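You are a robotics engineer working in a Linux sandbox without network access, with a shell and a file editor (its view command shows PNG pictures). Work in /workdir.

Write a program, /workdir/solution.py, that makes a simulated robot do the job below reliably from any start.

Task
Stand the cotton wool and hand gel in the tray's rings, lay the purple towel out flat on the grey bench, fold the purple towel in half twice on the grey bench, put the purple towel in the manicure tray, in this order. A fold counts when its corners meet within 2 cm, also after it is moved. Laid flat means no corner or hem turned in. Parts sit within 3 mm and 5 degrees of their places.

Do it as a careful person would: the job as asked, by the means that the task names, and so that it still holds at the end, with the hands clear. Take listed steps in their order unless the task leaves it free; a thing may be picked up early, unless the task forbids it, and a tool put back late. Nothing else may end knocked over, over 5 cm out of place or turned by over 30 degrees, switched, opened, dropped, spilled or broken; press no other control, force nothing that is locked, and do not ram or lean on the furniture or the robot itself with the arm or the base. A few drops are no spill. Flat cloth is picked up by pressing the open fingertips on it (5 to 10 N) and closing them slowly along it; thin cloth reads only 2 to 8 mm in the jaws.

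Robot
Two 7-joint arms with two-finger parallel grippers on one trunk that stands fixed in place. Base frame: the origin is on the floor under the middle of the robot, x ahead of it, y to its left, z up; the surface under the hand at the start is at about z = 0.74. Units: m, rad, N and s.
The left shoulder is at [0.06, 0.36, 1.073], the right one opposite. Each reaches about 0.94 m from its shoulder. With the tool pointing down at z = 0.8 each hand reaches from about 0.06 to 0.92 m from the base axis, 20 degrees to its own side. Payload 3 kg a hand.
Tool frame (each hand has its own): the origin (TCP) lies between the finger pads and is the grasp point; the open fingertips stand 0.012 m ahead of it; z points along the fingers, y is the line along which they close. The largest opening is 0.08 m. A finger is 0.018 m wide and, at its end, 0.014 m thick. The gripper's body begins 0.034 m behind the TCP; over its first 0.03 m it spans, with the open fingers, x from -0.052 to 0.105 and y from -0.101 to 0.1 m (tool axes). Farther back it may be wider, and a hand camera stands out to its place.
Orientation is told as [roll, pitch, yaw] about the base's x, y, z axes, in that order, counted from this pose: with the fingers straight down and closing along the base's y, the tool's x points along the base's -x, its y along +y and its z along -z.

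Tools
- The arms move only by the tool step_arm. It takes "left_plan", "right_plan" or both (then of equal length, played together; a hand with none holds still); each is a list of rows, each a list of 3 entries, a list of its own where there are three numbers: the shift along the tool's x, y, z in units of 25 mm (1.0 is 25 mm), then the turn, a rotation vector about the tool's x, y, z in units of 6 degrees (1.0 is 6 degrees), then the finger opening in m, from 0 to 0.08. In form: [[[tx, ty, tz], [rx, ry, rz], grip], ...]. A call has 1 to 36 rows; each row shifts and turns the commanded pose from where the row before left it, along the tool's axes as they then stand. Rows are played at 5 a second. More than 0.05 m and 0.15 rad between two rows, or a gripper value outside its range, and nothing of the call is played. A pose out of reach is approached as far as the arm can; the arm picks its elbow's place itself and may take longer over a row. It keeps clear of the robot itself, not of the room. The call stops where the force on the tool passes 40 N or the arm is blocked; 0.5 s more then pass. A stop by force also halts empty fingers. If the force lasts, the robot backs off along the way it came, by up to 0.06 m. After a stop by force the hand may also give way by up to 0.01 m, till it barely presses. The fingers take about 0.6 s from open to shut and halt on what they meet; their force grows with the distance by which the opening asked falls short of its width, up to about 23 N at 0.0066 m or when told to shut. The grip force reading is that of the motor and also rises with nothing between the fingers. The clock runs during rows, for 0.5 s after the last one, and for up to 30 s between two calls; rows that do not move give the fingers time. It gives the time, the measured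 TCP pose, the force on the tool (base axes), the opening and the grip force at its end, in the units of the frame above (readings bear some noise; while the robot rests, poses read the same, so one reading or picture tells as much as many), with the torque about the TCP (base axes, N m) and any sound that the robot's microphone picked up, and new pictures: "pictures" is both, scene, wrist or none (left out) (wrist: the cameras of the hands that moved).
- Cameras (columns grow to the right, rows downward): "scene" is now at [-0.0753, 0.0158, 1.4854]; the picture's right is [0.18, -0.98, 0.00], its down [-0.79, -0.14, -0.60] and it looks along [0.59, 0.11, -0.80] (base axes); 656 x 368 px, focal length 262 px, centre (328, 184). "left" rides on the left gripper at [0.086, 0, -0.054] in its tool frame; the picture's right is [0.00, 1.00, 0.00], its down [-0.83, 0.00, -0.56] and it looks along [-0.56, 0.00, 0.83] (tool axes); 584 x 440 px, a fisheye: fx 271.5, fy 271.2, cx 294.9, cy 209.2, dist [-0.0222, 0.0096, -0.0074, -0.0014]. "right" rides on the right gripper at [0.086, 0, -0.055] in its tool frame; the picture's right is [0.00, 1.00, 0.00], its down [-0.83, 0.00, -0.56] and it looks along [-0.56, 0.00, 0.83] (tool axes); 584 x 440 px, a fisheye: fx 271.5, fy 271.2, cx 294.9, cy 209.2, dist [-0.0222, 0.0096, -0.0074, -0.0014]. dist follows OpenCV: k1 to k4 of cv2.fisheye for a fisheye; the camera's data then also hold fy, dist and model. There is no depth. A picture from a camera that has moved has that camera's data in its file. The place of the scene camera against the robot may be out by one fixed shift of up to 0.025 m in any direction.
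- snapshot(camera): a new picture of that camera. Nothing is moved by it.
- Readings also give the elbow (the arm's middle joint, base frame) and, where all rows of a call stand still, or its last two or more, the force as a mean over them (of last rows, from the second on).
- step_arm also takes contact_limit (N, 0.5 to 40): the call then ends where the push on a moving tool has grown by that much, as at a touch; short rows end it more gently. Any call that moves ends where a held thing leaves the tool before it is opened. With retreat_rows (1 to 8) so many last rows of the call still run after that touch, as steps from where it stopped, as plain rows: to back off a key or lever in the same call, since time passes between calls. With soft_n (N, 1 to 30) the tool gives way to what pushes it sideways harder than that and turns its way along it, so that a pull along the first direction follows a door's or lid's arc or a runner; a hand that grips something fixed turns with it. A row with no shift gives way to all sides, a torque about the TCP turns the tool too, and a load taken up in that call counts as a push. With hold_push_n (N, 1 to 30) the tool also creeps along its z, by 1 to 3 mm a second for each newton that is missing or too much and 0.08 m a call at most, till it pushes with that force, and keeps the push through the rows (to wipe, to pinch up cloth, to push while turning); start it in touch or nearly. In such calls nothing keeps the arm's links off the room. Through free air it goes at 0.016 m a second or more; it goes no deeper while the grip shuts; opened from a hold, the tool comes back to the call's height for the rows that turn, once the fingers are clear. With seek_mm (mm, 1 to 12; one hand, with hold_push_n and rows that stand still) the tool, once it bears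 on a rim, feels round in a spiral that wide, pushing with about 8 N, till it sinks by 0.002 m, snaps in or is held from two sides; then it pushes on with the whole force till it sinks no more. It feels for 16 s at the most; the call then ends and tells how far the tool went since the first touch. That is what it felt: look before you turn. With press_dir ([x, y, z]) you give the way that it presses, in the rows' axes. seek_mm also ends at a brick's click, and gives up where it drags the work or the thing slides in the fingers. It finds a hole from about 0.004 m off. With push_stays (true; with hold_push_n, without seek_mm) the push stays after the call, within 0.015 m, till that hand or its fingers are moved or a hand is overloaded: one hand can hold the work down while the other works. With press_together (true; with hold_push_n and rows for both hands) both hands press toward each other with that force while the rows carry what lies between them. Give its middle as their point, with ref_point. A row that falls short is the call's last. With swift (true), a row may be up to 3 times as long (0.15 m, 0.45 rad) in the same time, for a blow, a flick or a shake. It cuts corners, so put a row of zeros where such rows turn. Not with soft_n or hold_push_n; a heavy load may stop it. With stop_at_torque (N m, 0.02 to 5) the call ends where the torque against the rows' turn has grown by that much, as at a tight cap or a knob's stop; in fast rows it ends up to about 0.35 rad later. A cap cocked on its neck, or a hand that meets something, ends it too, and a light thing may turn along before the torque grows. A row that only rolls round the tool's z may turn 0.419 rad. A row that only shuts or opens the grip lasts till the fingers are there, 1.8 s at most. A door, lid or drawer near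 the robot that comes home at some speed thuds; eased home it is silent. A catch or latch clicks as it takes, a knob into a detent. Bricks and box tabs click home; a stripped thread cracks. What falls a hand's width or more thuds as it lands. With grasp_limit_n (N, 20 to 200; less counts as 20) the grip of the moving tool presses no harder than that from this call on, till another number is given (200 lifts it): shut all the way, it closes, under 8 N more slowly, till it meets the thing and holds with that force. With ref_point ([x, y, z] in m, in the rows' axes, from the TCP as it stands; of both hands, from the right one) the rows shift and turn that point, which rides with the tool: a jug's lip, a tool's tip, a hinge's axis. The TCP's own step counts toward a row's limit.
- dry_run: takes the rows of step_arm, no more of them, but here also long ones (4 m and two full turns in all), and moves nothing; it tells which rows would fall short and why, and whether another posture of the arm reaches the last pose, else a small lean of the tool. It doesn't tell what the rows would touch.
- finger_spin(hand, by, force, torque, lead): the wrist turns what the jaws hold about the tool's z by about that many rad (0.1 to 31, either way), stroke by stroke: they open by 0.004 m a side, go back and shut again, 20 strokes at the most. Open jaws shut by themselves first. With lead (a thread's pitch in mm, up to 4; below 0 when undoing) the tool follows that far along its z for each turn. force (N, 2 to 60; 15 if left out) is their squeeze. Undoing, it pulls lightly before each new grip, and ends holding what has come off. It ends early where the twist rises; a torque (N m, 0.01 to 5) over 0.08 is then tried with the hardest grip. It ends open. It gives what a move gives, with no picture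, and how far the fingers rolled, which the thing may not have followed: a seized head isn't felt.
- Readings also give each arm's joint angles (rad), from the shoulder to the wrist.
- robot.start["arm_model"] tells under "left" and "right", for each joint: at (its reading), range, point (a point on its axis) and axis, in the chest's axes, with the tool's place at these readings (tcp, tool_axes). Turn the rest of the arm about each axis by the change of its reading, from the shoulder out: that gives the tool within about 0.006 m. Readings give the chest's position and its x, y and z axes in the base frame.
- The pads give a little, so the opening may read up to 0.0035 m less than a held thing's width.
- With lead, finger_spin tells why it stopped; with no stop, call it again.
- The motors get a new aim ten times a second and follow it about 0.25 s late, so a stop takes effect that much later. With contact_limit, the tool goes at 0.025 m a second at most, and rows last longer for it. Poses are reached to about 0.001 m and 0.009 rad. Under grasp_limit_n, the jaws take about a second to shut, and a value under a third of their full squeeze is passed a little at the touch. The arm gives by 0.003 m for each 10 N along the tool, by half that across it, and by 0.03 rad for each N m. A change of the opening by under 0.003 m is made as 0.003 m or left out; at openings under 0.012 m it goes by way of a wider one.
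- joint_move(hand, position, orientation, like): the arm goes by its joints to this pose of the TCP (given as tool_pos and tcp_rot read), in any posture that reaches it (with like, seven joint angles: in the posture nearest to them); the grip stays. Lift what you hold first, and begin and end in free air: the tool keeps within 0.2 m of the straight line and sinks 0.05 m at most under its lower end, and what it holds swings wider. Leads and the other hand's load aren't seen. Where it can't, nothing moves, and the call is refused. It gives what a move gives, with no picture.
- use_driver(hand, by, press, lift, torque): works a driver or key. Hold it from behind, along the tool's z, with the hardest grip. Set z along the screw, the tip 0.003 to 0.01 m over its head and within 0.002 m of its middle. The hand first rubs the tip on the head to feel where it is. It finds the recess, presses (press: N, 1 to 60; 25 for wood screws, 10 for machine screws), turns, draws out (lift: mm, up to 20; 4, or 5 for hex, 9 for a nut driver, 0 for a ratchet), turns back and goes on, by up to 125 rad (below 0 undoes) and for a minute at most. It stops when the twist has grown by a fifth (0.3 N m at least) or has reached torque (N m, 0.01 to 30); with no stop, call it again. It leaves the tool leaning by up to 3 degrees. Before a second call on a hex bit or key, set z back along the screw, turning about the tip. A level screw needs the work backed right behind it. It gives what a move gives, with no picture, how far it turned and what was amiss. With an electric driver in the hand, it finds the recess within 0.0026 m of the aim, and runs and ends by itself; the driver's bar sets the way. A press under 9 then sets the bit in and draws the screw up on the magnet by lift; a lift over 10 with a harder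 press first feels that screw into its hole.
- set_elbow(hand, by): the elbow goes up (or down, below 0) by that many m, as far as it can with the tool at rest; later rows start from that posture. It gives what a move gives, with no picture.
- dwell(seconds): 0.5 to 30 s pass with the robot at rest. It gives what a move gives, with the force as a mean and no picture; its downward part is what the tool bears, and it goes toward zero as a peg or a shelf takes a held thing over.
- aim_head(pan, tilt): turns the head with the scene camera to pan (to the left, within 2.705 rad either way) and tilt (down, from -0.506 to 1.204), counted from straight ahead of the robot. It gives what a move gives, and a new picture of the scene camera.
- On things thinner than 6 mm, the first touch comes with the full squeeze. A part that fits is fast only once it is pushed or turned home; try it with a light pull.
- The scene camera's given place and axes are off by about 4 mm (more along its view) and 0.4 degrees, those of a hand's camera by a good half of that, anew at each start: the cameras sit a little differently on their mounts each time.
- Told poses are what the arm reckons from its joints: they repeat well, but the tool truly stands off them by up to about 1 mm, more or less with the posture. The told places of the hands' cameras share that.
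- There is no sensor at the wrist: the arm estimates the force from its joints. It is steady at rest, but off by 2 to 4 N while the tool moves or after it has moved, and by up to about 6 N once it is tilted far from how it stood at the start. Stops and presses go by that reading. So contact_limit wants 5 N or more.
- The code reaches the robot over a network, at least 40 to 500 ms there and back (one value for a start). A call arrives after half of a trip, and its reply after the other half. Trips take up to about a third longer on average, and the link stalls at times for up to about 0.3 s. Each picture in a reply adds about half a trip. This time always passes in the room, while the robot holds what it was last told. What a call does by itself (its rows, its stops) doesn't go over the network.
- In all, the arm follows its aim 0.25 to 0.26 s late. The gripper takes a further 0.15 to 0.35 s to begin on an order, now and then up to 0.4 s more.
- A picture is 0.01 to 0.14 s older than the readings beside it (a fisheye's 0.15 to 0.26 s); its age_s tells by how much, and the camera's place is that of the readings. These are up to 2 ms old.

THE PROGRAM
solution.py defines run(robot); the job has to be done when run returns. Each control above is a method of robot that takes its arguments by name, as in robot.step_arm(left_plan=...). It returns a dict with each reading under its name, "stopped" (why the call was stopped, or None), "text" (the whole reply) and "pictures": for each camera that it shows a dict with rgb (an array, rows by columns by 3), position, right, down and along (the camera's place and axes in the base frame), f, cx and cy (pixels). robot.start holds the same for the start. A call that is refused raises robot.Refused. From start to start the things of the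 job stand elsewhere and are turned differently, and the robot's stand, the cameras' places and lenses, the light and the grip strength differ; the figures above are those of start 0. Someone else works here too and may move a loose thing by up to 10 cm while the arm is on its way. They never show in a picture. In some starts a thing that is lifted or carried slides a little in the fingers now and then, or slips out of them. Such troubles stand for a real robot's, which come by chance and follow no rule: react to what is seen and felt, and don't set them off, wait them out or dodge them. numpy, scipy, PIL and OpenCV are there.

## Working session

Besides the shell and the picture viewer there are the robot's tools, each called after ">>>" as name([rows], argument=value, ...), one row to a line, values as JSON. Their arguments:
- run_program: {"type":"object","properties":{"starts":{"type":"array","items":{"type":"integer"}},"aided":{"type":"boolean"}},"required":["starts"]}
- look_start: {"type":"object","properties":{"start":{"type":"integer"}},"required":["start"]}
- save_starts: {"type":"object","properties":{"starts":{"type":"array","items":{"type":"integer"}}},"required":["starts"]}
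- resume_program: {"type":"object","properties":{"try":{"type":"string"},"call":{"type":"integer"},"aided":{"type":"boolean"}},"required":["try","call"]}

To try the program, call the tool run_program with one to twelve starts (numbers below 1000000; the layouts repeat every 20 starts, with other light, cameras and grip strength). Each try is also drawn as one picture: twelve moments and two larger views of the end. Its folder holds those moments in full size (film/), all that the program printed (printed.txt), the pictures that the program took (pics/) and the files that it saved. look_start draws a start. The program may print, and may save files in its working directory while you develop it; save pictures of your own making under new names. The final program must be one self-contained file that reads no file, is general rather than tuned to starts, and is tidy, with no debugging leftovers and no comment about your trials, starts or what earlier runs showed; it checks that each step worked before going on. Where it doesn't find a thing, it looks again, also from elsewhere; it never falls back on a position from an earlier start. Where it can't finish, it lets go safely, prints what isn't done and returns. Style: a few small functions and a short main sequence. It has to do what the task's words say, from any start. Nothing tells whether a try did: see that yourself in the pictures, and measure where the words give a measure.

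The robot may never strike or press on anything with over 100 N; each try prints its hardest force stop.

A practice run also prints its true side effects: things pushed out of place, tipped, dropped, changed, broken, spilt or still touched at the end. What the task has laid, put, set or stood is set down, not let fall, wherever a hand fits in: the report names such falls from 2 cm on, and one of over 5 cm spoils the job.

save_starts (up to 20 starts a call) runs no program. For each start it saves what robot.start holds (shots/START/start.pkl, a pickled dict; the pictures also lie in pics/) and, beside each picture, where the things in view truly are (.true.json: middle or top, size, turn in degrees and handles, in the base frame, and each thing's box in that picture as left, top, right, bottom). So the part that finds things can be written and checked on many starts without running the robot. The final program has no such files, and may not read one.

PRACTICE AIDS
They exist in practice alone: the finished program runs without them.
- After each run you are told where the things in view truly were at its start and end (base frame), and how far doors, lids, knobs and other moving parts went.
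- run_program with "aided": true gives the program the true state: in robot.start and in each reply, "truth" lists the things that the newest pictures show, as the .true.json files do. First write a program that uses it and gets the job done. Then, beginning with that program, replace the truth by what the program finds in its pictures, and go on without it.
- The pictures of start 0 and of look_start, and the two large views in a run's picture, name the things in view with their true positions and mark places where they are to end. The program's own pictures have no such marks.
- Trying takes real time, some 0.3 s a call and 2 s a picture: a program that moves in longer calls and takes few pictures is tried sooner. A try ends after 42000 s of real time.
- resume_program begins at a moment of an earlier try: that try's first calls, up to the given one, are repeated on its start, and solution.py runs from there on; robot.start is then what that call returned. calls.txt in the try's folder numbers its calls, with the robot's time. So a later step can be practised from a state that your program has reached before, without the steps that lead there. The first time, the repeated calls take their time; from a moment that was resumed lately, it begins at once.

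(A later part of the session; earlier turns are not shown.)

View /workdir/dev/v.png

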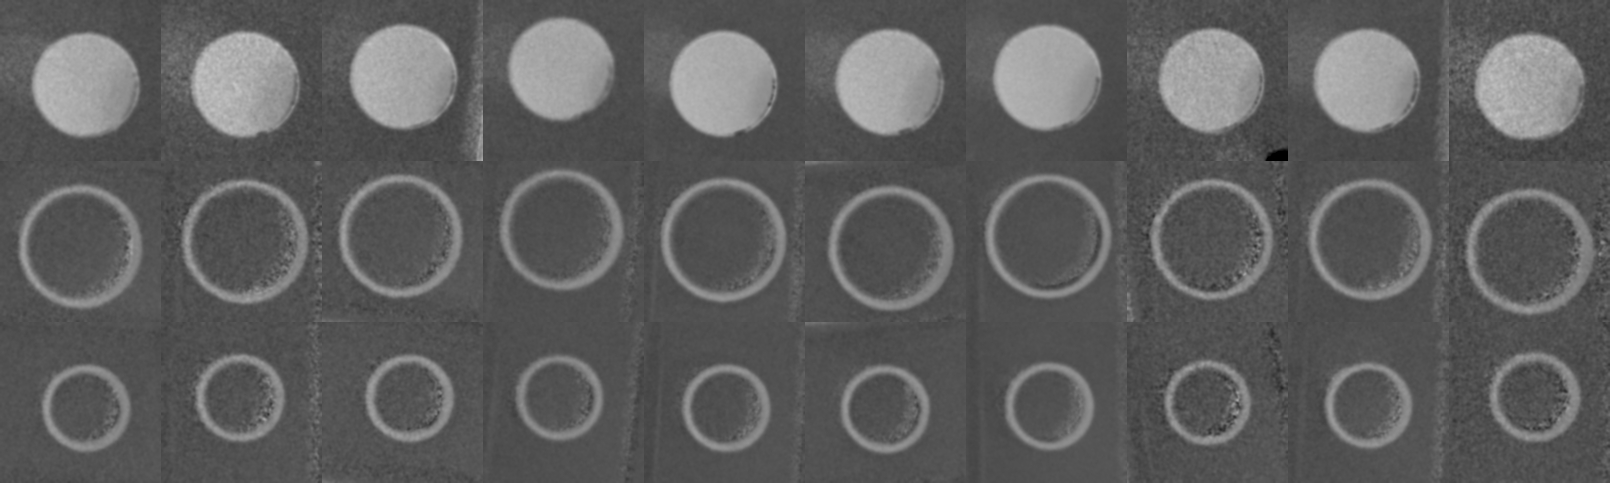

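```bash
cd /workdir && wc -l dev/*.py && cat dev/lib1.py dev/vis1.py
```

```text
   79 dev/base.py
   79 dev/cloth1.py
  118 dev/cloth2.py
  112 dev/cloth3.py
  160 dev/cloth4.py
   81 dev/cloth5.py
   86 dev/cloth6.py
    9 dev/crop.py
   13 dev/e1.py
   12 dev/e10.py
   16 dev/e11.py
   26 dev/e12.py
   19 dev/e13.py
   18 dev/e14.py
   18 dev/e15.py
   18 dev/e2.py
   17 dev/e3.py
   27 dev/e4.py
   19 dev/e5.py
   13 dev/e6.py
   12 dev/e7.py
   12 dev/e8.py
   12 dev/e9.py
   23 dev/fake.py
    2 dev/lay.py
   94 dev/lib0.py
  100 dev/lib1.py
   13 dev/mont.py
   19 dev/sh.py
   11 dev/shots.py
   62 dev/stand1.py
   15 dev/t1.py
    9 dev/t2.py
   23 dev/t3.py
   20 dev/t4.py
   13 dev/t5.py
  100 dev/vis0.py
   64 dev/vis1.py
   22 dev/vis2.py
 1566 total
import pickle, time
import cv2
import numpy as np
from scipy.ndimage import gaussian_filter1d
from scipy.spatial.transform import Rotation as Rot

HANDS = ("left", "right")
SHOULDER = {"left": np.array([0.06, 0.36, 1.073]), "right": np.array([0.06, -0.36, 1.073])}
MID_YAW = {"left": np.radians(-50), "right": np.radians(75)}
DOWN = np.diag([-1.0, 1.0, -1.0])
BENCH = 0.74
TIP = 0.012

LOG = open("log.txt", "w")
def log(*a):
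    print(*[np.round(x, 4).tolist() if isinstance(x, (np.ndarray, float)) else x for x in a], file=LOG); LOG.flush()

def unit(v): return np.asarray(v, float) / np.linalg.norm(v)
def cross(a, b): return a[..., 0] * b[..., 1] - a[..., 1] * b[..., 0]
def at(p, z): return np.array([p[0], p[1], z])
def axes(yaw=0.0, pitch=0.0, roll=0.0):
    return Rot.from_euler("xyz", [roll, pitch, yaw]).as_matrix() @ DOWN

def leaned(R, toward, angle):
    return Rot.from_rotvec(np.cross([0, 0, -1], at(unit(toward[:2]), 0)) * angle).as_matrix() @ R

def jaws_along(hand, v, lean=0.0, mid=None):
    mid = MID_YAW[hand] if mid is None else mid
    yaw = (np.arctan2(v[1], v[0]) - mid) % np.pi + mid - np.pi / 2
    return leaned(axes(yaw), v, lean)

def stretch(hand, p, R):
    out = at(p - SHOULDER[hand], 0)
    out = unit(out - R[:, 2] * (out @ R[:, 2]))
    return np.linalg.norm(p - 0.207 * R[:, 2] - 0.088 * out - SHOULDER[hand])

def reachable(hand, p, R, toward=None, least=0.26):
    toward = p - SHOULDER[hand] if toward is None else toward
    options = [leaned(R, toward, s * a) for a in np.arange(0, 0.71, 0.025) for s in (1, -1)]
    miss = [max(0, least - stretch(hand, p, S), stretch(hand, p, S) - 0.705) for S in options]
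    return options[int(np.argmin(miss))]

class Short(Exception): pass

class Arms:
    def __init__(self, robot):
        self.robot, self.now = robot, robot.start
        self.grip = {h: (0.0 if self.now[h + "_grip_force"] > 3 else min(0.08, round(self.now[h + "_opening"], 3))) for h in HANDS}
    def pos(self, h): return np.array(self.now[h + "_tool_pos"])
    def rot(self, h): return axes(*self.now[h + "_tcp_rot"][::-1])
    def rows(self, h, poses):
        p, R, out = self.pos(h), self.rot(h), []
        for q, S, g in poses:
            out.append([(R.T @ (q - p) / 0.025).tolist(), (Rot.from_matrix(R.T @ S).as_rotvec() / np.radians(6)).tolist(), float(g)])
            p, R = q, S
        return out
    def play(self, paths, pictures=None, **kw):
        n = len(next(iter(paths.values())))
        for i in range(0, n, 36):
            part = {h: paths[h][i:i + 36] for h in paths}
            extra = dict(pictures=pictures) if pictures and i + 36 >= n else {}
            self.now = self.robot.step_arm(**{h + "_plan": self.rows(h, part[h]) for h in part}, **kw, **extra)
            for h in part: self.grip[h] = part[h][-1][2]
            if self.now["stopped"]:
                log("STOP", self.now["stopped"][:110]); break
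            err = max(np.linalg.norm(self.pos(h) - part[h][-1][0]) for h in part)
            if err > 0.025:
                log("SHORT", err, [l[:200] for l in self.now["text"].split("\n") if "reach" in l or "short" in l or "clear" in l], [self.now[h + "_joint angles"] for h in part]); raise Short()
        return self.now
    def move(self, goals, speed=0.23, ease=1, rest=0, **kw):
        """goals: hand -> list of (p, R, grip)"""
        ways = {}
        for h, w in goals.items():
            way = [(self.pos(h), self.rot(h), self.grip[h])]
            for goal in (w if isinstance(w, list) else [w]):
                way.append(tuple(old if new is None else new for old, new in zip(way[-1], (*goal, None, None))))
            ways[h] = [(np.array(p, float), R, g) for p, R, g in way]
        m = len(next(iter(ways.values()))) - 1
        legs = [max(max(np.linalg.norm(w[k + 1][0] - w[k][0]) / (speed / 5), Rot.from_matrix(w[k][1].T @ w[k + 1][1]).magnitude() / 0.135, 1e-3) for w in ways.values()) for k in range(m)]
        n = int(np.ceil(sum(legs)))
        run = np.cumsum(np.convolve(np.ones(n), np.ones(ease) / ease)) / n * sum(legs)
        paths = {h: [] for h in ways}
        for s in np.interp(run, np.r_[0, np.cumsum(legs)], np.arange(m + 1)):
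            k = min(int(s - 1e-9), m - 1)
            for h, w in ways.items():
                (p, R, _), (q, S, g) = w[k], w[k + 1]
                paths[h].append((p + (q - p) * (s - k), R @ Rot.from_rotvec(Rot.from_matrix(R.T @ S).as_rotvec() * (s - k)).as_matrix(), g))
        return self.play({h: path + path[-1:] * rest for h, path in paths.items()}, **kw)
    def show(self, tag, hands=HANDS):
        n = self.now
        log(tag, "t=%.0f" % n["t"], *["%s %s Fz%.0f o%.1f J456%s" % (h[0], np.round(self.pos(h), 3).tolist(), n[h + "_wrist_force"][2], 1000 * n[h + "_opening"], np.round(n[h + "_joint angles"][3:6], 1).tolist()) for h in hands])

def truth(r, name, key=None):
    for t in r.get("truth", []):
        if t["name"] == name and (key is None or key in t): return t

def tw(A, tag=""):
    t = truth(A.now, "purple towel")
    if t: log("   T", tag, " ".join("(%d %d %d)" % (c[0] * 1000, c[1] * 1000, c[2] * 1000 - 740) for c in t["own_corners"]), t["lies_open"], "top", round(t["top_z"] * 1000 - 740))
    return t

def project(cam, pts):
    d = np.asarray(pts, float) - cam["position"]
    x, y, z = d @ cam["right"], d @ cam["down"], d @ cam["along"]
    if "dist" in cam:
        r = np.hypot(x, y) + 1e-9
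        th = np.arctan2(r, z)
        k = cam["dist"]
        s = th * (1 + k[0] * th**2 + k[1] * th**4 + k[2] * th**6 + k[3] * th**8) / r
        s = np.where(th < 1.2, s, 1e3)
    else:
        s = 1 / np.maximum(z, 1e-6)
    return np.stack([cam["cx"] + cam["f"] * x * s, cam["cy"] + cam.get("fy", cam["f"]) * y * s], -1)

def top_view(cam, centre, half, z, res=0.001):
    """rows: x decreasing downward, columns: y decreasing to the right"""
    n = int(round(half / res))
    g = (n - np.arange(2 * n + 1)) * res
    X, Y = np.meshgrid(centre[0] + g, centre[1] + g, indexing="ij")
    uv = project(cam, np.stack([X, Y, np.full_like(X, z)], -1)).astype(np.float32)
    return cv2.remap(cam["rgb"], uv[..., 0], uv[..., 1], cv2.INTER_CUBIC)

def over(p, dist, yaw=0.0, pitch=0.0):
    R = axes(yaw, pitch)
    return (np.array([p[0], p[1], p[2] + dist]) - R @ np.array([0.086, 0, -0.054]), R)


def outline(cam, centre, z=0.745, half=0.35):
    im = top_view(cam, centre, half, z).astype(np.float32)
    im = cv2.GaussianBlur(im, (0, 0), 1.0) + 6
    bg, rg = np.log(im[..., 2] / im[..., 1]), np.log(im[..., 0] / im[..., 1])
    grey = (np.abs(bg) < 0.2) & (np.abs(rg) < 0.22) & (im[..., 1] > 50)
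    bg -= np.median(bg[grey]); rg -= np.median(rg[grey])
    m = ((bg > 0.27) & (rg > 0.05)).astype(np.uint8)
    m = cv2.morphologyEx(m, cv2.MORPH_CLOSE, np.ones((3, 3)))
    cs, _ = cv2.findContours(m, cv2.RETR_EXTERNAL, cv2.CHAIN_APPROX_NONE)
    c = max(cs, key=cv2.contourArea)[:, 0, :].astype(float)
    n = int(round(half / 0.001))
    P = np.stack([centre[0] + (n - c[:, 1]) * 0.001, centre[1] + (n - c[:, 0]) * 0.001], -1)
    from scipy.ndimage import gaussian_filter1d
    P = gaussian_filter1d(P, 1.2, axis=0, mode="wrap")
    Q = np.vstack([P, P[:1]]); s = np.r_[0, np.cumsum(np.linalg.norm(np.diff(Q, axis=0), axis=1))]
    t = np.arange(0, s[-1], 0.001)
    P = np.stack([np.interp(t, s, Q[:, 0]), np.interp(t, s, Q[:, 1])], -1)
    area = 0.5 * np.sum(P[:, 0] * np.roll(P[:, 1], -1) - P[:, 1] * np.roll(P[:, 0], -1))
    return (P if area > 0 else P[::-1]), abs(area)


def corners(P):
    n = len(P); a = P - np.roll(P, 15, 0); b = np.roll(P, -15, 0) - P
    turn = np.arctan2(cross(a, b), np.sum(a * b, 1))
    out = []
    for i in range(n):
        if turn[i] > 0.7 and turn[i] >= turn[np.arange(i - 15, i + 16) % n].max():
            L = []
            for sg in (-1, 1):
                seg = P[(i + sg * np.arange(5, 32)) % n]; m = seg.mean(0)
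                _, sv, vt = np.linalg.svd(seg - m); d = vt[0] * np.sign(vt[0] @ (seg[-1] - seg[0]))
                L.append((m, d, sv[1] / np.sqrt(len(seg))))
            (m0, d0, e0), (m1, d1, e1) = L
            tip = m0 + d0 * cross(m1 - m0, d1) / cross(d0, d1)
            out.append(dict(i=i, p=tip, back=d0, fore=d1, angle=np.degrees(np.arccos(d0 @ d1)), blunt=np.linalg.norm(P - tip, axis=1).min(), bent=max(e0, e1)))
    return out
```

```bash
cd /workdir && cat dev/vis2.py dev/lay.py dev/base.py dev/cloth6.py
```

```text
def circle_votes(cam, centre, z, radii, reach, res):
    """For each radius, a map of how much of a circle's edge shows around each place within reach."""
    pad = int(max(radii) / res) + 2
    n = int(round(reach / res))
    im = np.log(cv2.GaussianBlur(top_view(cam, centre, (n + pad) * res, z, res).astype(np.float32), (0, 0), 1.2) + 10)
    rows, cols = np.gradient(im, axis=(0, 1))
    votes = np.zeros((len(radii), 2 * n + 1, 2 * n + 1), np.float32)
    for a in np.arange(24) * np.pi / 24:
        across = np.linalg.norm(rows * np.cos(a) + cols * np.sin(a), axis=2)
        along = np.linalg.norm(cols * np.cos(a) - rows * np.sin(a), axis=2)
        edge = ((across - along) / (across + along + 0.04)).astype(np.float32)
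        for k, r in enumerate(radii):
            for s in (r / res, -r / res):
                votes[k] += cv2.getRectSubPix(edge, (2 * n + 1, 2 * n + 1), (n + pad + s * np.sin(a), n + pad + s * np.cos(a))) / 48
    return votes

def peak(score, centre, res):
    i, j = np.unravel_index(np.argmax(score[1:-1, 1:-1]), np.subtract(score.shape, 2))
    near = score[i:i + 3, j:j + 3]
    shift = [(a - c) / (2 * (a - 2 * b + c) - 1e-9) for a, b, c in (near[:, 1], near[1])]
    return centre[:2] + (len(score) // 2 - 1 - np.array([i, j]) - np.clip(shift, -1, 1)) * res, score[i + 1, j + 1]
TRAYS = np.array([[0.489, 0.246], [0.558, 0.272], [0.559, 0.149], [0.504, 0.308], [0.477, 0.251], [0.454, 0.253], [0.557, 0.162], [0.534, 0.255], [0.497, 0.242], [0.438, 0.243], [0.464, 0.257], [0.438, 0.243], [0.466, 0.263], [0.433, 0.148], [0.492, 0.364], [0.491, 0.269], [0.485, 0.268], [0.476, 0.2], [0.509, 0.267], [0.481, 0.247]])
def layout(A): return int(np.argmin(np.linalg.norm(TRAYS - truth(A.now, "manicure tray", "centre")["centre"][:2], axis=1)))
import os
X, Y = np.array([1.0, 0.0]), np.array([0.0, 1.0])
PARK = {"left": (np.array([0.47, 0.27, 0.95]), axes(-1.0)), "right": (np.array([0.48, -0.48, 1.0]), axes(1.2))}
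SHOTS = []
RNG = np.random.default_rng(int.from_bytes(os.urandom(4), "little"))
def pick(name, *v):
    x = v[RNG.integers(len(v))]; log("S", name, x); return x

def K(A): return np.array(truth(A.now, "purple towel")["own_corners"])
def keep(A, tag):
    t = tw(A, tag); SHOTS.append((tag, A.now["pictures"], t)); pickle.dump(SHOTS, open("shots.pkl", "wb"))

def survey(A, c, dist=0.33):
    p, R = over(at(c, BENCH), dist, np.pi / 2, 0.4)
    r = A.move({"right": (p, R, 0.08), "left": PARK["left"]}, rest=1, pictures="wrist"); keep(A, "survey")
    P, area = outline(r["pictures"]["right"], c)
    return P, corners(P), K(A)[:, :2]

def pinch(A, G, z, w=0.04, depth=0.03, tilt=0.0, end=0.005, n=5, sweep=1.0):
    def pose(h, o, k=0):
        e, v, R = G[h]
        off = depth - (sweep * o + (1 - sweep) * w) / 2
        return at(e + v * off + np.array([-v[1], v[0]]) * 0.0005 * (k % 2) * (1 - sweep), z + (o / 2 + 0.014) * np.sin(tilt)), leaned(R, v, tilt)
    goals = {}
    for h in G:
        p, R = pose(h, w); top = p + [0, 0, 0.06]
        goals[h] = [(top, reachable(h, top, R, least=0.245), w), (p + [0, 0, 0.02], R)]
    A.move(goals)
    A.move({h: pose(h, w) for h in G}, speed=0.05); t = A.now["t"]; F = [round(A.now[h + "_wrist_force"][2]) for h in G]
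    paths = {h: [(*pose(h, o, k + 1), o if o > 0.0125 and o > end + 1e-6 else 0.0) for k, o in enumerate(np.linspace(w, end, n + 1)[1:])] for h in G}
    A.play({h: paths[h] + paths[h][-1:] * 2 for h in G})
    o1 = [round(A.now[h + "_opening"] * 1000, 1) for h in G]
    A.play({h: [(paths[h][-1][0] + [0, 0, dz], paths[h][-1][1], 0.0) for dz in (0.0015, 0.003, 0.003)] for h in G}, pictures="wrist"); keep(A, "pinched")
    log("S pinch F", F, "o", o1, [round(A.now[h + "_opening"] * 1000, 1) for h in G], "dt %.1f" % (A.now["t"] - t))

def flatten(A, C, k, y0):
    cl, cr = (min(C, key=lambda q: np.linalg.norm(q["p"] - k[i])) for i in (2, 3))
    G = {}
    for h, q, u, v in (("left", cl, cl["fore"], cl["back"]), ("right", cr, cr["back"], cr["fore"])):
        nrm = np.array([-u[1], u[0]]); nrm *= np.sign(nrm @ v)
        G[h] = (q["p"] + 0.016 * u, nrm, jaws_along(h, nrm))
    pinch(A, G, 0.7545)
    side = {"left": 0.121, "right": -0.121}
    def both(W, **kw):
        A.move({h: [(np.array([x, y0 + side[h], z]), reachable(h, np.array([x, y0 + side[h], z]), jaws_along(h, X), X)) for x, z in W] for h in HANDS}, **kw)
    both([(0.44, 0.88), (0.38, 1.05), (0.27, 1.195)], speed=0.17, ease=5, rest=5); A.show("hang"); tw(A)
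    both([(0.285, 1.175), (0.345, 1.135), (0.43, 1.08), (0.52, 1.0), (0.61, 0.88), (0.675, 0.79), (0.70, 0.77), (0.725, 0.765)], speed=0.15, ease=3); tw(A, "laid")
    A.move({h: (None, None, 0.035) for h in HANDS}); tw(A, "opened")
    both([(0.76, 0.766), (0.775, 0.79), (0.72, 0.88)], speed=0.1, rest=1, pictures="wrist"); keep(A, "brushed")
    log("S flat", truth(A.now, "purple towel")["lies_open"], np.round(K(A)[:, 0] * 1000), np.round(K(A)[:, 2] * 1000 - 740))

def release(A, out, w):
    A.move({h: (None, None, w) for h in out}); tw(A, "opened")
    goals = {}
    for h in out:
        p = A.pos(h) + [0, 0, 0.03]; q = p + [0, 0, 0.09]
        goals[h] = [(p, reachable(h, p, A.rot(h))), (q, reachable(h, q, out[h]))]
    A.move(goals, speed=0.15, rest=1, pictures="wrist"); keep(A, "released")


def left_of(d): return np.array([-d[1], d[0]])
def rel(A, order, d, tag):
    k = (K(A)[order] - K(A)[order[0]]) * 1000
    m = max(np.linalg.norm(a[:2] - b[:2]) for a in k for b in k)
    log("S", tag, "a", *np.round(k[1:, :2] @ d).astype(int), "c", *np.round(-k[1:, :2] @ left_of(d)).astype(int), "z", *np.round(K(A)[order, 2] * 1000 - 740).astype(int), "MAX %d" % m)


def view(A, h, c, dist=0.27, yaw=0.0, pitch=0.2, **others):
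    R = axes(yaw, pitch)
    p = at(c, BENCH) - R @ (np.array([-0.56, 0, 0.83]) * dist + [0.086, 0, -0.054])
    r = A.move({h: (p, R, 0.08), **others}, rest=1, pictures="wrist"); keep(A, "survey")
    return r["pictures"][h]

def stack(cam, c, u):
    P, _ = outline(cam, c, 0.753, 0.25)
    _, _, ang = cv2.minAreaRect(P.astype(np.float32))
    u = max((np.array([np.cos(q), np.sin(q)]) for q in np.radians(ang) + np.arange(4) * np.pi / 2), key=lambda d: d @ u)
    v = left_of(u); mid = lambda s: (s.min() + s.max()) / 2
    return u * mid(P @ u) + v * mid(P @ v), u, np.ptp(P @ u), np.ptp(P @ v)
def fold1(A, back, zd, brush, depth=0.031, inset=0.018):
    k = K(A)[:, :2]; i = np.argsort(k[:, 0])
    near, far = sorted(i[:2], key=lambda j: -k[j, 1]), sorted(i[2:], key=lambda j: -k[j, 1])
    order = [far[0], far[1], near[1], near[0]]
    u = unit(k[far].mean(0) - k[near].mean(0)); v = left_of(u)
    ends = {"left": (near, 1, 0), "right": (far, -1, np.pi)}
    G = {h: (k[e[1]] + s * inset * u, v, jaws_along(h, v, mid=m)) for h, (e, s, m) in ends.items()}
    A.move({"left": [([0.38, G["left"][0][1] + 0.3, 0.90], axes(-0.5)), (at(G["left"][0] + 0.05 * v, 0.86), G["left"][2])],
            "right": [([G["right"][0][0], G["right"][0][1], 0.90], axes(2.4)), (at(G["right"][0] + 0.02 * v, 0.86), G["right"][2])]})
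    pinch(A, G, 0.7545, w=depth + 0.01, depth=depth)
    k0 = K(A)[:, :2]
    way = [(20, 0.97), (50, 0.92), (90, 0.90), (125, 0.94), (150, 0.98), (168, 1.0)]
    goals, T = {}, {}
    for h, (e, s, m) in ends.items():
        g = G[h][0] + v * depth; R = G[h][2]
        T[h] = k[e[0]] + (s * inset + 0.006 + 0.002 * s) * u - v * back[h]
        M, r, d = (g + T[h]) / 2, np.linalg.norm(g - T[h]) / 2, unit(T[h] - g)
        pts = [at(M - d * r * f * np.cos(np.radians(q)), 0.76 + r * f * np.sin(np.radians(q))) for q, f in way] + [at(T[h], zd)]
        goals[h] = [(p, reachable(h, p, R, u, 0.24)) for p in pts]
    A.move(goals, speed=0.12, ease=2, pictures="wrist"); keep(A, "down")
    log("S o", [round(A.now[h + "_opening"] * 1000, 1) for h in HANDS], "drag", np.round((K(A)[[near[0], far[0]], :2] - k0[[near[0], far[0]]]) * 1000).astype(int).tolist())
    R = {h: A.rot(h) for h in HANDS}
    A.play({h: [(at(T[h] + v * (o - 0.004) / 2, zd), R[h], o) for o in (0.016, 0.028, 0.04, 0.05, 0.05, 0.05)] for h in HANDS}, pictures="wrist"); keep(A, "opened")
    W = [(0.023, 0.773), (0.068, 0.773), (0.072, 0.80), (0.02, 0.88)] if brush else [(0.023, 0.81), (0.02, 0.88)]
    A.move({h: [(p, reachable(h, p, G[h][2], u, 0.24), 0.05 if i == 0 else 0.03) for i, p in enumerate(at(T[h] + s * v, z) for s, z in W)] for h in HANDS}, speed=0.08, rest=1, pictures="wrist"); keep(A, "brushed")
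    k = K(A)[order] * 1000
    log("S fold1 far", np.round(k[1] - k[0]).astype(int), "near", np.round(k[2] - k[3]).astype(int), "top", round(truth(A.now, "purple towel")["top_z"] * 1000 - 740))
    return order


def fold2(A, order, depth, tr, across, delta):
    k = K(A)[order, :2]
    b, a = k[:2].mean(0), k[2:].mean(0)
    u = unit(b - a); v = left_of(u)
    w, tg = depth + 0.008, 0.12
    g = a - v * across + u * depth
    R = axes(np.arctan2(u[1], u[0]) + np.pi / 2)
    A.move({"left": [([0.40, a[1] + 0.3, 0.95], axes(-0.5)), PARK["left"]], "right": [([0.62, a[1] - 0.1, 0.92], axes(2.0)), (at(g - u * w / 2, 0.83), R)]})
    S = leaned(R, u, tg); jaw = at(u * np.cos(tg), np.sin(tg))
    tip = at(g, BENCH + 0.0005 + (depth + 0.014) * np.sin(tg))
    def closing(o): return tip - jaw * o / 2 - S[:, 2] * TIP, S
    p = closing(w)[0]
    A.move({"right": (p + [0, 0, 0.025], S, w)}); A.move({"right": (p, S)}, speed=0.05); F = round(A.now["right_wrist_force"][2])
    path = [(*closing(o), o if o > 0.0125 else 0.0) for o in np.linspace(w, 0.008, 8)[1:]]
    A.play({"right": path + path[-1:] * 2}, pictures="wrist"); keep(A, "pinched")
    log("S F", F, round(A.now["right_wrist_force"][2]), "o", round(A.now["right_opening"] * 1000, 1), "z", *np.round(K(A)[order, 2][2:] * 1000 - 740).astype(int))
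    k0 = K(A)[order[0], :2]; b = K(A)[order[:2], :2].mean(0)
    T = b - u * (depth - delta) - v * across
    M, r = (g + T) / 2, np.linalg.norm(g - T) / 2
    d = unit(T - g)
    way = [(20, 0.95), (50, 0.87), (90, 0.88), (125, 0.94), (150, 0.98), (168, 1.0)]
    pts = [(at(M - d * r * f * np.cos(np.radians(q)), 0.765 + r * f * np.sin(np.radians(q))), leaned(R, u, np.interp(q, [20, 125], [tg, -tr]))) for q, f in way] + [(at(T, 0.778), leaned(R, u, -tr))]
    A.move({"right": [(p, reachable("right", p, S, X, 0.24)) for p, S in pts]}, speed=0.14, ease=2, pictures="wrist"); keep(A, "down")
    log("S o", round(A.now["right_opening"] * 1000, 1), "drag", np.round((K(A)[order[0], :2] - k0) * 1000).astype(int), "tilt %.2f" % np.arccos(-A.rot("right")[2, 2]))
    p = A.pos("right"); U = at(u, 0)
    A.move({"right": (p + 0.012 * U, leaned(R, u, -min(tr, 0.1)), 0.04)}, speed=0.02, rest=1, pictures="wrist"); keep(A, "opened")
    pts = [p + 0.07 * U, p + 0.082 * U + [0, 0, 0.025], p + 0.02 * U + [0, 0, 0.12]]
    A.move({"right": [(q, reachable("right", q, R, X, 0.25)) for q in pts]}, speed=0.08, rest=1, pictures="wrist"); keep(A, "brushed"); rel(A, order, u, "brushed")
    return u

def transfer(A, order, comp, u, w, zp, zc=0.825, tilt=0.0):
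    c = K(A)[:, :2].mean(0) - 0.11 * u - 0.07 * left_of(u)
    c, u, ln, wd = stack(view(A, "left", c - 0.02 * u, pitch=0.0, right=PARK["right"]), c, u)
    e = c - u * ln / 2; log("S size %d %d" % (ln * 1000, wd * 1000))
    C = np.array(comp["top"][:2]); d = np.array([-np.sin(np.radians(comp["yaw"])), np.cos(np.radians(comp["yaw"]))]); d *= np.sign(d[0])
    S = C + d * (0.165 + 0.025)
    def P(e, u, z):
        p = at(e + 0.05 * u, z); return p, reachable("left", p, axes(np.arctan2(u[1], u[0])), u)
    A.move({"left": [P(e, u, 0.81)]}); A.move({"left": P(e, u, 0.767)}, speed=0.06); F = round(A.now["left_wrist_force"][2])
    s = max(0.0, (S - e) @ d)
    A.move({"left": [P(e + d * s * 0.8, unit(u + d), 0.767), P(e + d * s + (S - e - d * s) * 0.3, d, 0.767), P(S, d, 0.767)]}, speed=0.1, ease=2)
    A.move({"left": P(S, d, 0.82)}, speed=0.1); rel(A, order, d, "staged")
    c, u, ln, wd = stack(view(A, "left", S + 0.05 * d, pitch=0.0), S + 0.11 * d, d); e = c - u * ln / 2
    log("S F", F, "miss", np.round((e - S) * 1000).astype(int), "deg %.0f" % np.degrees(cross(d, u)), "size %d %d" % (ln * 1000, wd * 1000))
    R = jaws_along("left", u, mid=np.pi / 2)
    pinch(A, {"left": (e + u * (0.018 + w / 2), u, R)}, zp, w=w, depth=w / 2, sweep=0, end=0.014, n=5); rel(A, order, d, "pinched")
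    R = jaws_along("left", d, mid=np.pi / 2)
    def Q(s, z, t): p = at(C + d * s, z); return p, reachable("left", p, leaned(R, d, t), d, 0.25)
    s0 = (A.pos("left")[:2] - C) @ d
    A.move({"left": [Q(s0 - 0.01, 0.795, tilt / 2), Q(s0 - 0.035, zc, tilt), Q(0.10, zc, tilt)]}, speed=0.07, ease=2, pictures="wrist"); keep(A, "midway"); rel(A, order, d, "mid")
    A.move({"left": [Q(0.0, zc - 0.015, tilt), Q(-0.05, 0.79, 0.1), Q(-0.07, 0.783, 0), Q(-0.06, 0.776, 0)]}, speed=0.07, ease=2, pictures="wrist"); keep(A, "in"); rel(A, order, d, "in")
    path = [(*Q(-0.06 - (o - 0.016) / 2, 0.776, 0), o) for o in np.linspace(0.016, w, 7)[1:]]
    A.play({"left": path + path[-1:] * 2})
    A.move({"left": [Q(-0.085, 0.81, 0), Q(-0.05, 0.90, 0)]}, speed=0.08, rest=1, pictures="wrist"); keep(A, "out"); rel(A, order, d, "FINAL")
    c, u, ln, wd = stack(view(A, "left", C + 0.03 * d), C, d)
    log("S at", np.round(np.array([(c - C) @ d, (c - C) @ left_of(d)]) * 1000).astype(int), "deg %.0f" % np.degrees(cross(d, u)), "size %d %d" % (ln * 1000, wd * 1000), "tray", np.round((np.array(truth(A.now, "manicure tray", "top")["top"][:2]) - C) * 1000).astype(int))
```

```bash
cd /workdir && cat dev/stand1.py dev/e15.py dev/sh.py dev/fake.py; cat dev/S2.sh dev/J.sh; nproc; free -g
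```

```text
def snap(A, tag):
    SHOTS.append((tag, A.now["pictures"], A.now.get("truth"), {k: v for k, v in A.now.items() if k.startswith("left")})); pickle.dump(SHOTS, open("shots.pkl", "wb"))

def where(A, name):
    t = truth(A.now, name, "centre")
    return "none" if t is None else "%d %d %d tilt %s" % (*np.round(np.array(t["centre"]) * 1000), t["tilt"])

def spot(A, guess, z, radii, yaw, tag):
    p, R = over(at(guess, z), 0.17, yaw, 0.2)
    up = at(A.pos("left"), max(A.pos("left")[2], 0.86))
    cam = A.move({"left": [(up, None, 0.08), (p, R)]}, rest=2, pictures="wrist")["pictures"]["left"]; snap(A, tag)
    V = circle_votes(cam, guess, z, radii, 0.015, 0.0005)
    q, s = peak((np.maximum(V, 0) ** 2).sum(0), guess, 0.0005)
    log("J", tag, np.round((q - guess) * 1000, 1), "%.1f" % s)
    return q

def grasp(A, p, z, R, top):
    A.move({"left": (at(p, top + 0.03), R, 0.08)}, rest=1, pictures="wrist"); snap(A, "hover")
    A.move({"left": (at(p, z), R, 0.08)}, speed=0.08, contact_limit=10)
    A.move({"left": (at(p, z), R, 0.0)}, rest=3, pictures="wrist"); snap(A, "held")
    log("J held o %.1f" % (A.now["left_opening"] * 1000), "err", np.round((A.pos("left") - at(p, z)) * 1000, 1))

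def stand(A, name, p, q, z, R, top, nudge):
    grasp(A, p, z, R, top)
    foot = A.rot("left").T @ (at(p, BENCH) - A.pos("left")); foot[1] = 0
    q = q + nudge
    def pose(xy, h): return at(xy, h) - R @ foot, R
    A.move({"left": [pose(p, 0.772), pose(q, 0.772)]}, speed=0.12, ease=2, rest=1, pictures="wrist"); snap(A, "carried")
    log("J carried", where(A, name), "o %.1f" % (A.now["left_opening"] * 1000))
    A.move({"left": pose(q, 0.765)}, speed=0.03, rest=1)
    e = A.pos("left") + A.rot("left") @ foot - at(q, 0.765)
    A.move({"left": pose(q, 0.7435)}, speed=0.025, contact_limit=7, pictures="wrist"); snap(A, "lowered")
    f = A.pos("left") + A.rot("left") @ foot
    log("J err", np.round(e * 1000, 1), "foot", np.round((f - at(q, BENCH)) * 1000, 1), "F", A.now["left_wrist_force"], "T", A.now["left_wrist_torque"], where(A, name))
    if f[2] > 0.748:
        t = A.now["t"]
        A.now = A.robot.step_arm(left_plan=[[[0, 0, 0], [0, 0, 0], 0.0]] * 3, hold_push_n=8, seek_mm=4)
        f = A.pos("left") + A.rot("left") @ foot
        log("J seek %.0fs" % (A.now["t"] - t), np.round((f - at(q, BENCH)) * 1000, 1), str(A.now["stopped"])[:150], where(A, name))
    w = A.now["left_opening"] + 0.02
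    A.move({"left": (None, None, w)}, rest=2)
    A.move({"left": (at(A.pos("left"), 0.87), R)}, speed=0.1, rest=1, pictures="wrist"); snap(A, "stood")
    log("J end", where(A, name), "tray", where(A, "manicure tray"))

def things(A, nudge):
    tr = truth(A.now, "manicure tray", "centre"); t = np.array(tr["centre"][:2]); a = np.radians(tr["yaw"]); ex = np.array([np.cos(a), np.sin(a)])
    jar, gel = (np.array(truth(A.now, n)["centre"][:2]) for n in ("cotton wool jar", "hand gel bottle"))
    A.move({"left": over([t[0], t[1] + 0.1, BENCH], 0.38, 0, 0.4), "right": PARK["right"]}, rest=1, pictures="both"); snap(A, "overview")
    d = unit(jar - gel); yaw = np.arctan2(d[1], d[0]); R = axes(yaw)
    RJ, RG = np.arange(0.022, 0.03, 0.0005), np.arange(0.008, 0.018, 0.0005)
    p = spot(A, jar, 0.808, RJ, yaw, "jar")
    grasp(A, p, 0.801, R, 0.808); g, S = A.pos("left"), A.rot("left")
    A.move({"left": (None, None, 0.08)}, rest=2)
    p = spot(A, jar, 0.808, RJ, yaw, "jar2")
    bias = S[:2, 1] * ((p - (g - S[:, 2] * 0.007)[:2]) @ S[:2, 1]); log("J bias %.1f" % (bias @ S[:2, 1] * 1000))
    q = spot(A, t - 0.101 * ex + 0.058 * left_of(ex), 0.758, np.arange(0.022, 0.034, 0.0005), yaw, "big")
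    A.move({"left": (at(p, 0.86), R)})
    stand(A, "cotton wool jar", p - bias, q - bias, 0.801, R, 0.808, nudge[0] * d)
    q = spot(A, t - 0.101 * ex - 0.058 * left_of(ex), 0.758, np.arange(0.014, 0.025, 0.0005), yaw, "small")
    p = spot(A, gel, 0.828, RG, yaw, "gel")
    stand(A, "hand gel bottle", p - bias, q - bias, 0.801, R, 0.828, nudge[1] * left_of(d))

PAR = {1: (0.038, 0.766, 0, 0), 3: (0.042, 0.766, 0, 0), 4: (0.038, 0.769, 0, 0.002), 8: (0.042, 0.769, 0.002, 0), 9: (0.038, 0.766, 0, 0),
       6: (0.042, 0.766, 0.003, 0), 17: (0.038, 0.769, 0, 0.003), 0: (0.042, 0.769, 0, 0), 5: (0.038, 0.769, 0, 0), 2: (0.042, 0.766, 0, 0)}
def run(robot):
    A = Arms(robot); t0 = time.time(); lay = layout(A); par = PAR[lay]
    c = np.array(tw(A)["centre"]); off = truth(A.now, "grey bench")["top"][1] + 0.31; y0 = off - 0.115
    comp = truth(A.now, "manicure tray", "top")
    try:
        things(A, par[2:]); pickle.dump(SHOTS, open("things.pkl", "wb")); SHOTS.clear()
        P, C, k = survey(A, c + [-0.03, -0.04, 0], 0.28)
        flatten(A, C, k, y0)
        if truth(A.now, "purple towel")["lies_open"] < 0.95: return
        log("== fold1"); log("S", par)
        order = fold1(A, {"left": 0.046, "right": 0.036}, par[1], 1, par[0]); log("== fold2")
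        if np.linalg.norm(K(A)[order[2]] - K(A)[order[3]]) > 0.05: return
        u = fold2(A, order, 0.036, 0, 0.045, -0.008)
    except Short: pass
    log("wall", time.time() - t0)
# usage: sh.py cols scale run:idx:cam ...
import sys,pickle,cv2,numpy as np
cols,sc=int(sys.argv[1]),float(sys.argv[2]); ims=[]; C={}
for a in sys.argv[3:]:
    run,idx,cams=a.split(':')
    if run not in C: C[run]=pickle.load(open(f'runs/{run}/shots.pkl','rb'))
    S=C[run]
    if idx=='?': print([(i,s[0],''.join(k[0] for k in s[1])) for i,s in enumerate(S)]); continue
    for i in idx.split(','):
        for c in cams:
            tag,P,t=S[int(i)]; name={'l':'left','r':'right','s':'scene'}[c]
            if name not in P: continue
            im=P[name]['rgb'][:,:,::-1].astype(np.float32)
            im=im[20:380,52:532] if c!='s' else cv2.resize(im[110:290,220:460],(480,360),interpolation=cv2.INTER_CUBIC)
            im=np.clip(255*(im/np.percentile(im,99.5))**0.8,0,255).astype(np.uint8)
            im=cv2.resize(im,None,fx=sc,fy=sc,interpolation=cv2.INTER_AREA); cv2.putText(im,f'{run[9:]} {i} {tag} {c}',(3,14),0,0.45,(0,255,255),1); ims.append(im)
if ims:
    while len(ims)%cols: ims.append(np.zeros_like(ims[0]))
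    cv2.imwrite('dev/v.png',np.vstack([np.hstack(ims[i:i+cols]) for i in range(0,len(ims),cols)]))
# crude offline stand-in: catches crashes and rows that are too long / out of the reach band
import sys,pickle,json,glob,os,numpy as np
from scipy.spatial.transform import Rotation as Rot
os.chdir('/tmp'); ns={}; exec(open('/workdir/solution.py').read(),ns)
class Fake:
    class Refused(Exception): pass
    def __init__(s,n):
        s.start=pickle.load(open(f'/workdir/shots/{n}/start.pkl','rb')); s.now=dict(s.start)
        s.now['truth']=s.start['truth']=json.load(open(glob.glob(f'/workdir/shots/{n}/pics/*scene.true.json')[0]))['things']; s.n=0
    def step_arm(s,left_plan=None,right_plan=None,**kw):
        s.now=dict(s.now); s.n+=1
        for h,plan in (('left',left_plan),('right',right_plan)):
            if plan is None: continue
            assert 1<=len(plan)<=36
            p=np.array(s.now[h+'_tool_pos']); R=ns['axes'](*s.now[h+'_tcp_rot'][::-1]); lo,hi=9,0
            for t,r,g in plan:
                assert np.linalg.norm(t)*0.025<=0.05 and np.linalg.norm(r)*np.radians(6)<=0.15 and 0<=g<=0.08,(s.n,t,r,g)
                p=p+R@np.array(t)*0.025; R=R@Rot.from_rotvec(np.array(r)*np.radians(6)).as_matrix()
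                d=ns['stretch'](h,p,R); lo,hi=min(lo,d),max(hi,d)
            if lo<0.235 or hi>0.71: print('call',s.n,h,'d %.3f..%.3f'%(lo,hi),p.round(3))
            s.now[h+'_tool_pos']=p.tolist(); s.now[h+'_tcp_rot']=Rot.from_matrix(R@ns['DOWN']).as_euler('xyz').tolist(); s.now[h+'_opening']=g
        s.now['stopped']=None; s.now['text']=''; s.now['t']+=1
        return s.now
sh dev/S.sh $1 | sed 's/pinch F[^|]*|flat 1.0[^|]*|//; s/(1 is at the shoulder)//; s/hand out of reach,approached as far as the arm can//; s/the commanded pose is now the measured one//; s/(the readings are from after the *//' | grep -v '^$' | cut -c1-${2:-600}
for d in runs/$1*; do echo $d; grep "^J\|STOP\|SHORT" $d/log.txt | sed 's/^J //; s/, /,/g; s/stopped in//; s/; the commanded.*//; s/the force on the tool changed by as much as was asked/touch/; s/(left hand)://; s/it sank and bears again,or is held from two sides/sank/; s/ tilt 0//g; s/ F \[.*\] T \[[^]]*\]//; s/held o \([0-9.]*\) err.*/o\1/; s/err \[[^]]*\] foot/foot/' | cut -c1-120 | tr '\n' '|'; echo; done
2
               total        used        free      shared  buff/cache   available
Mem:               3           0           3           0           0           3
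Swap:              0           0           0
```

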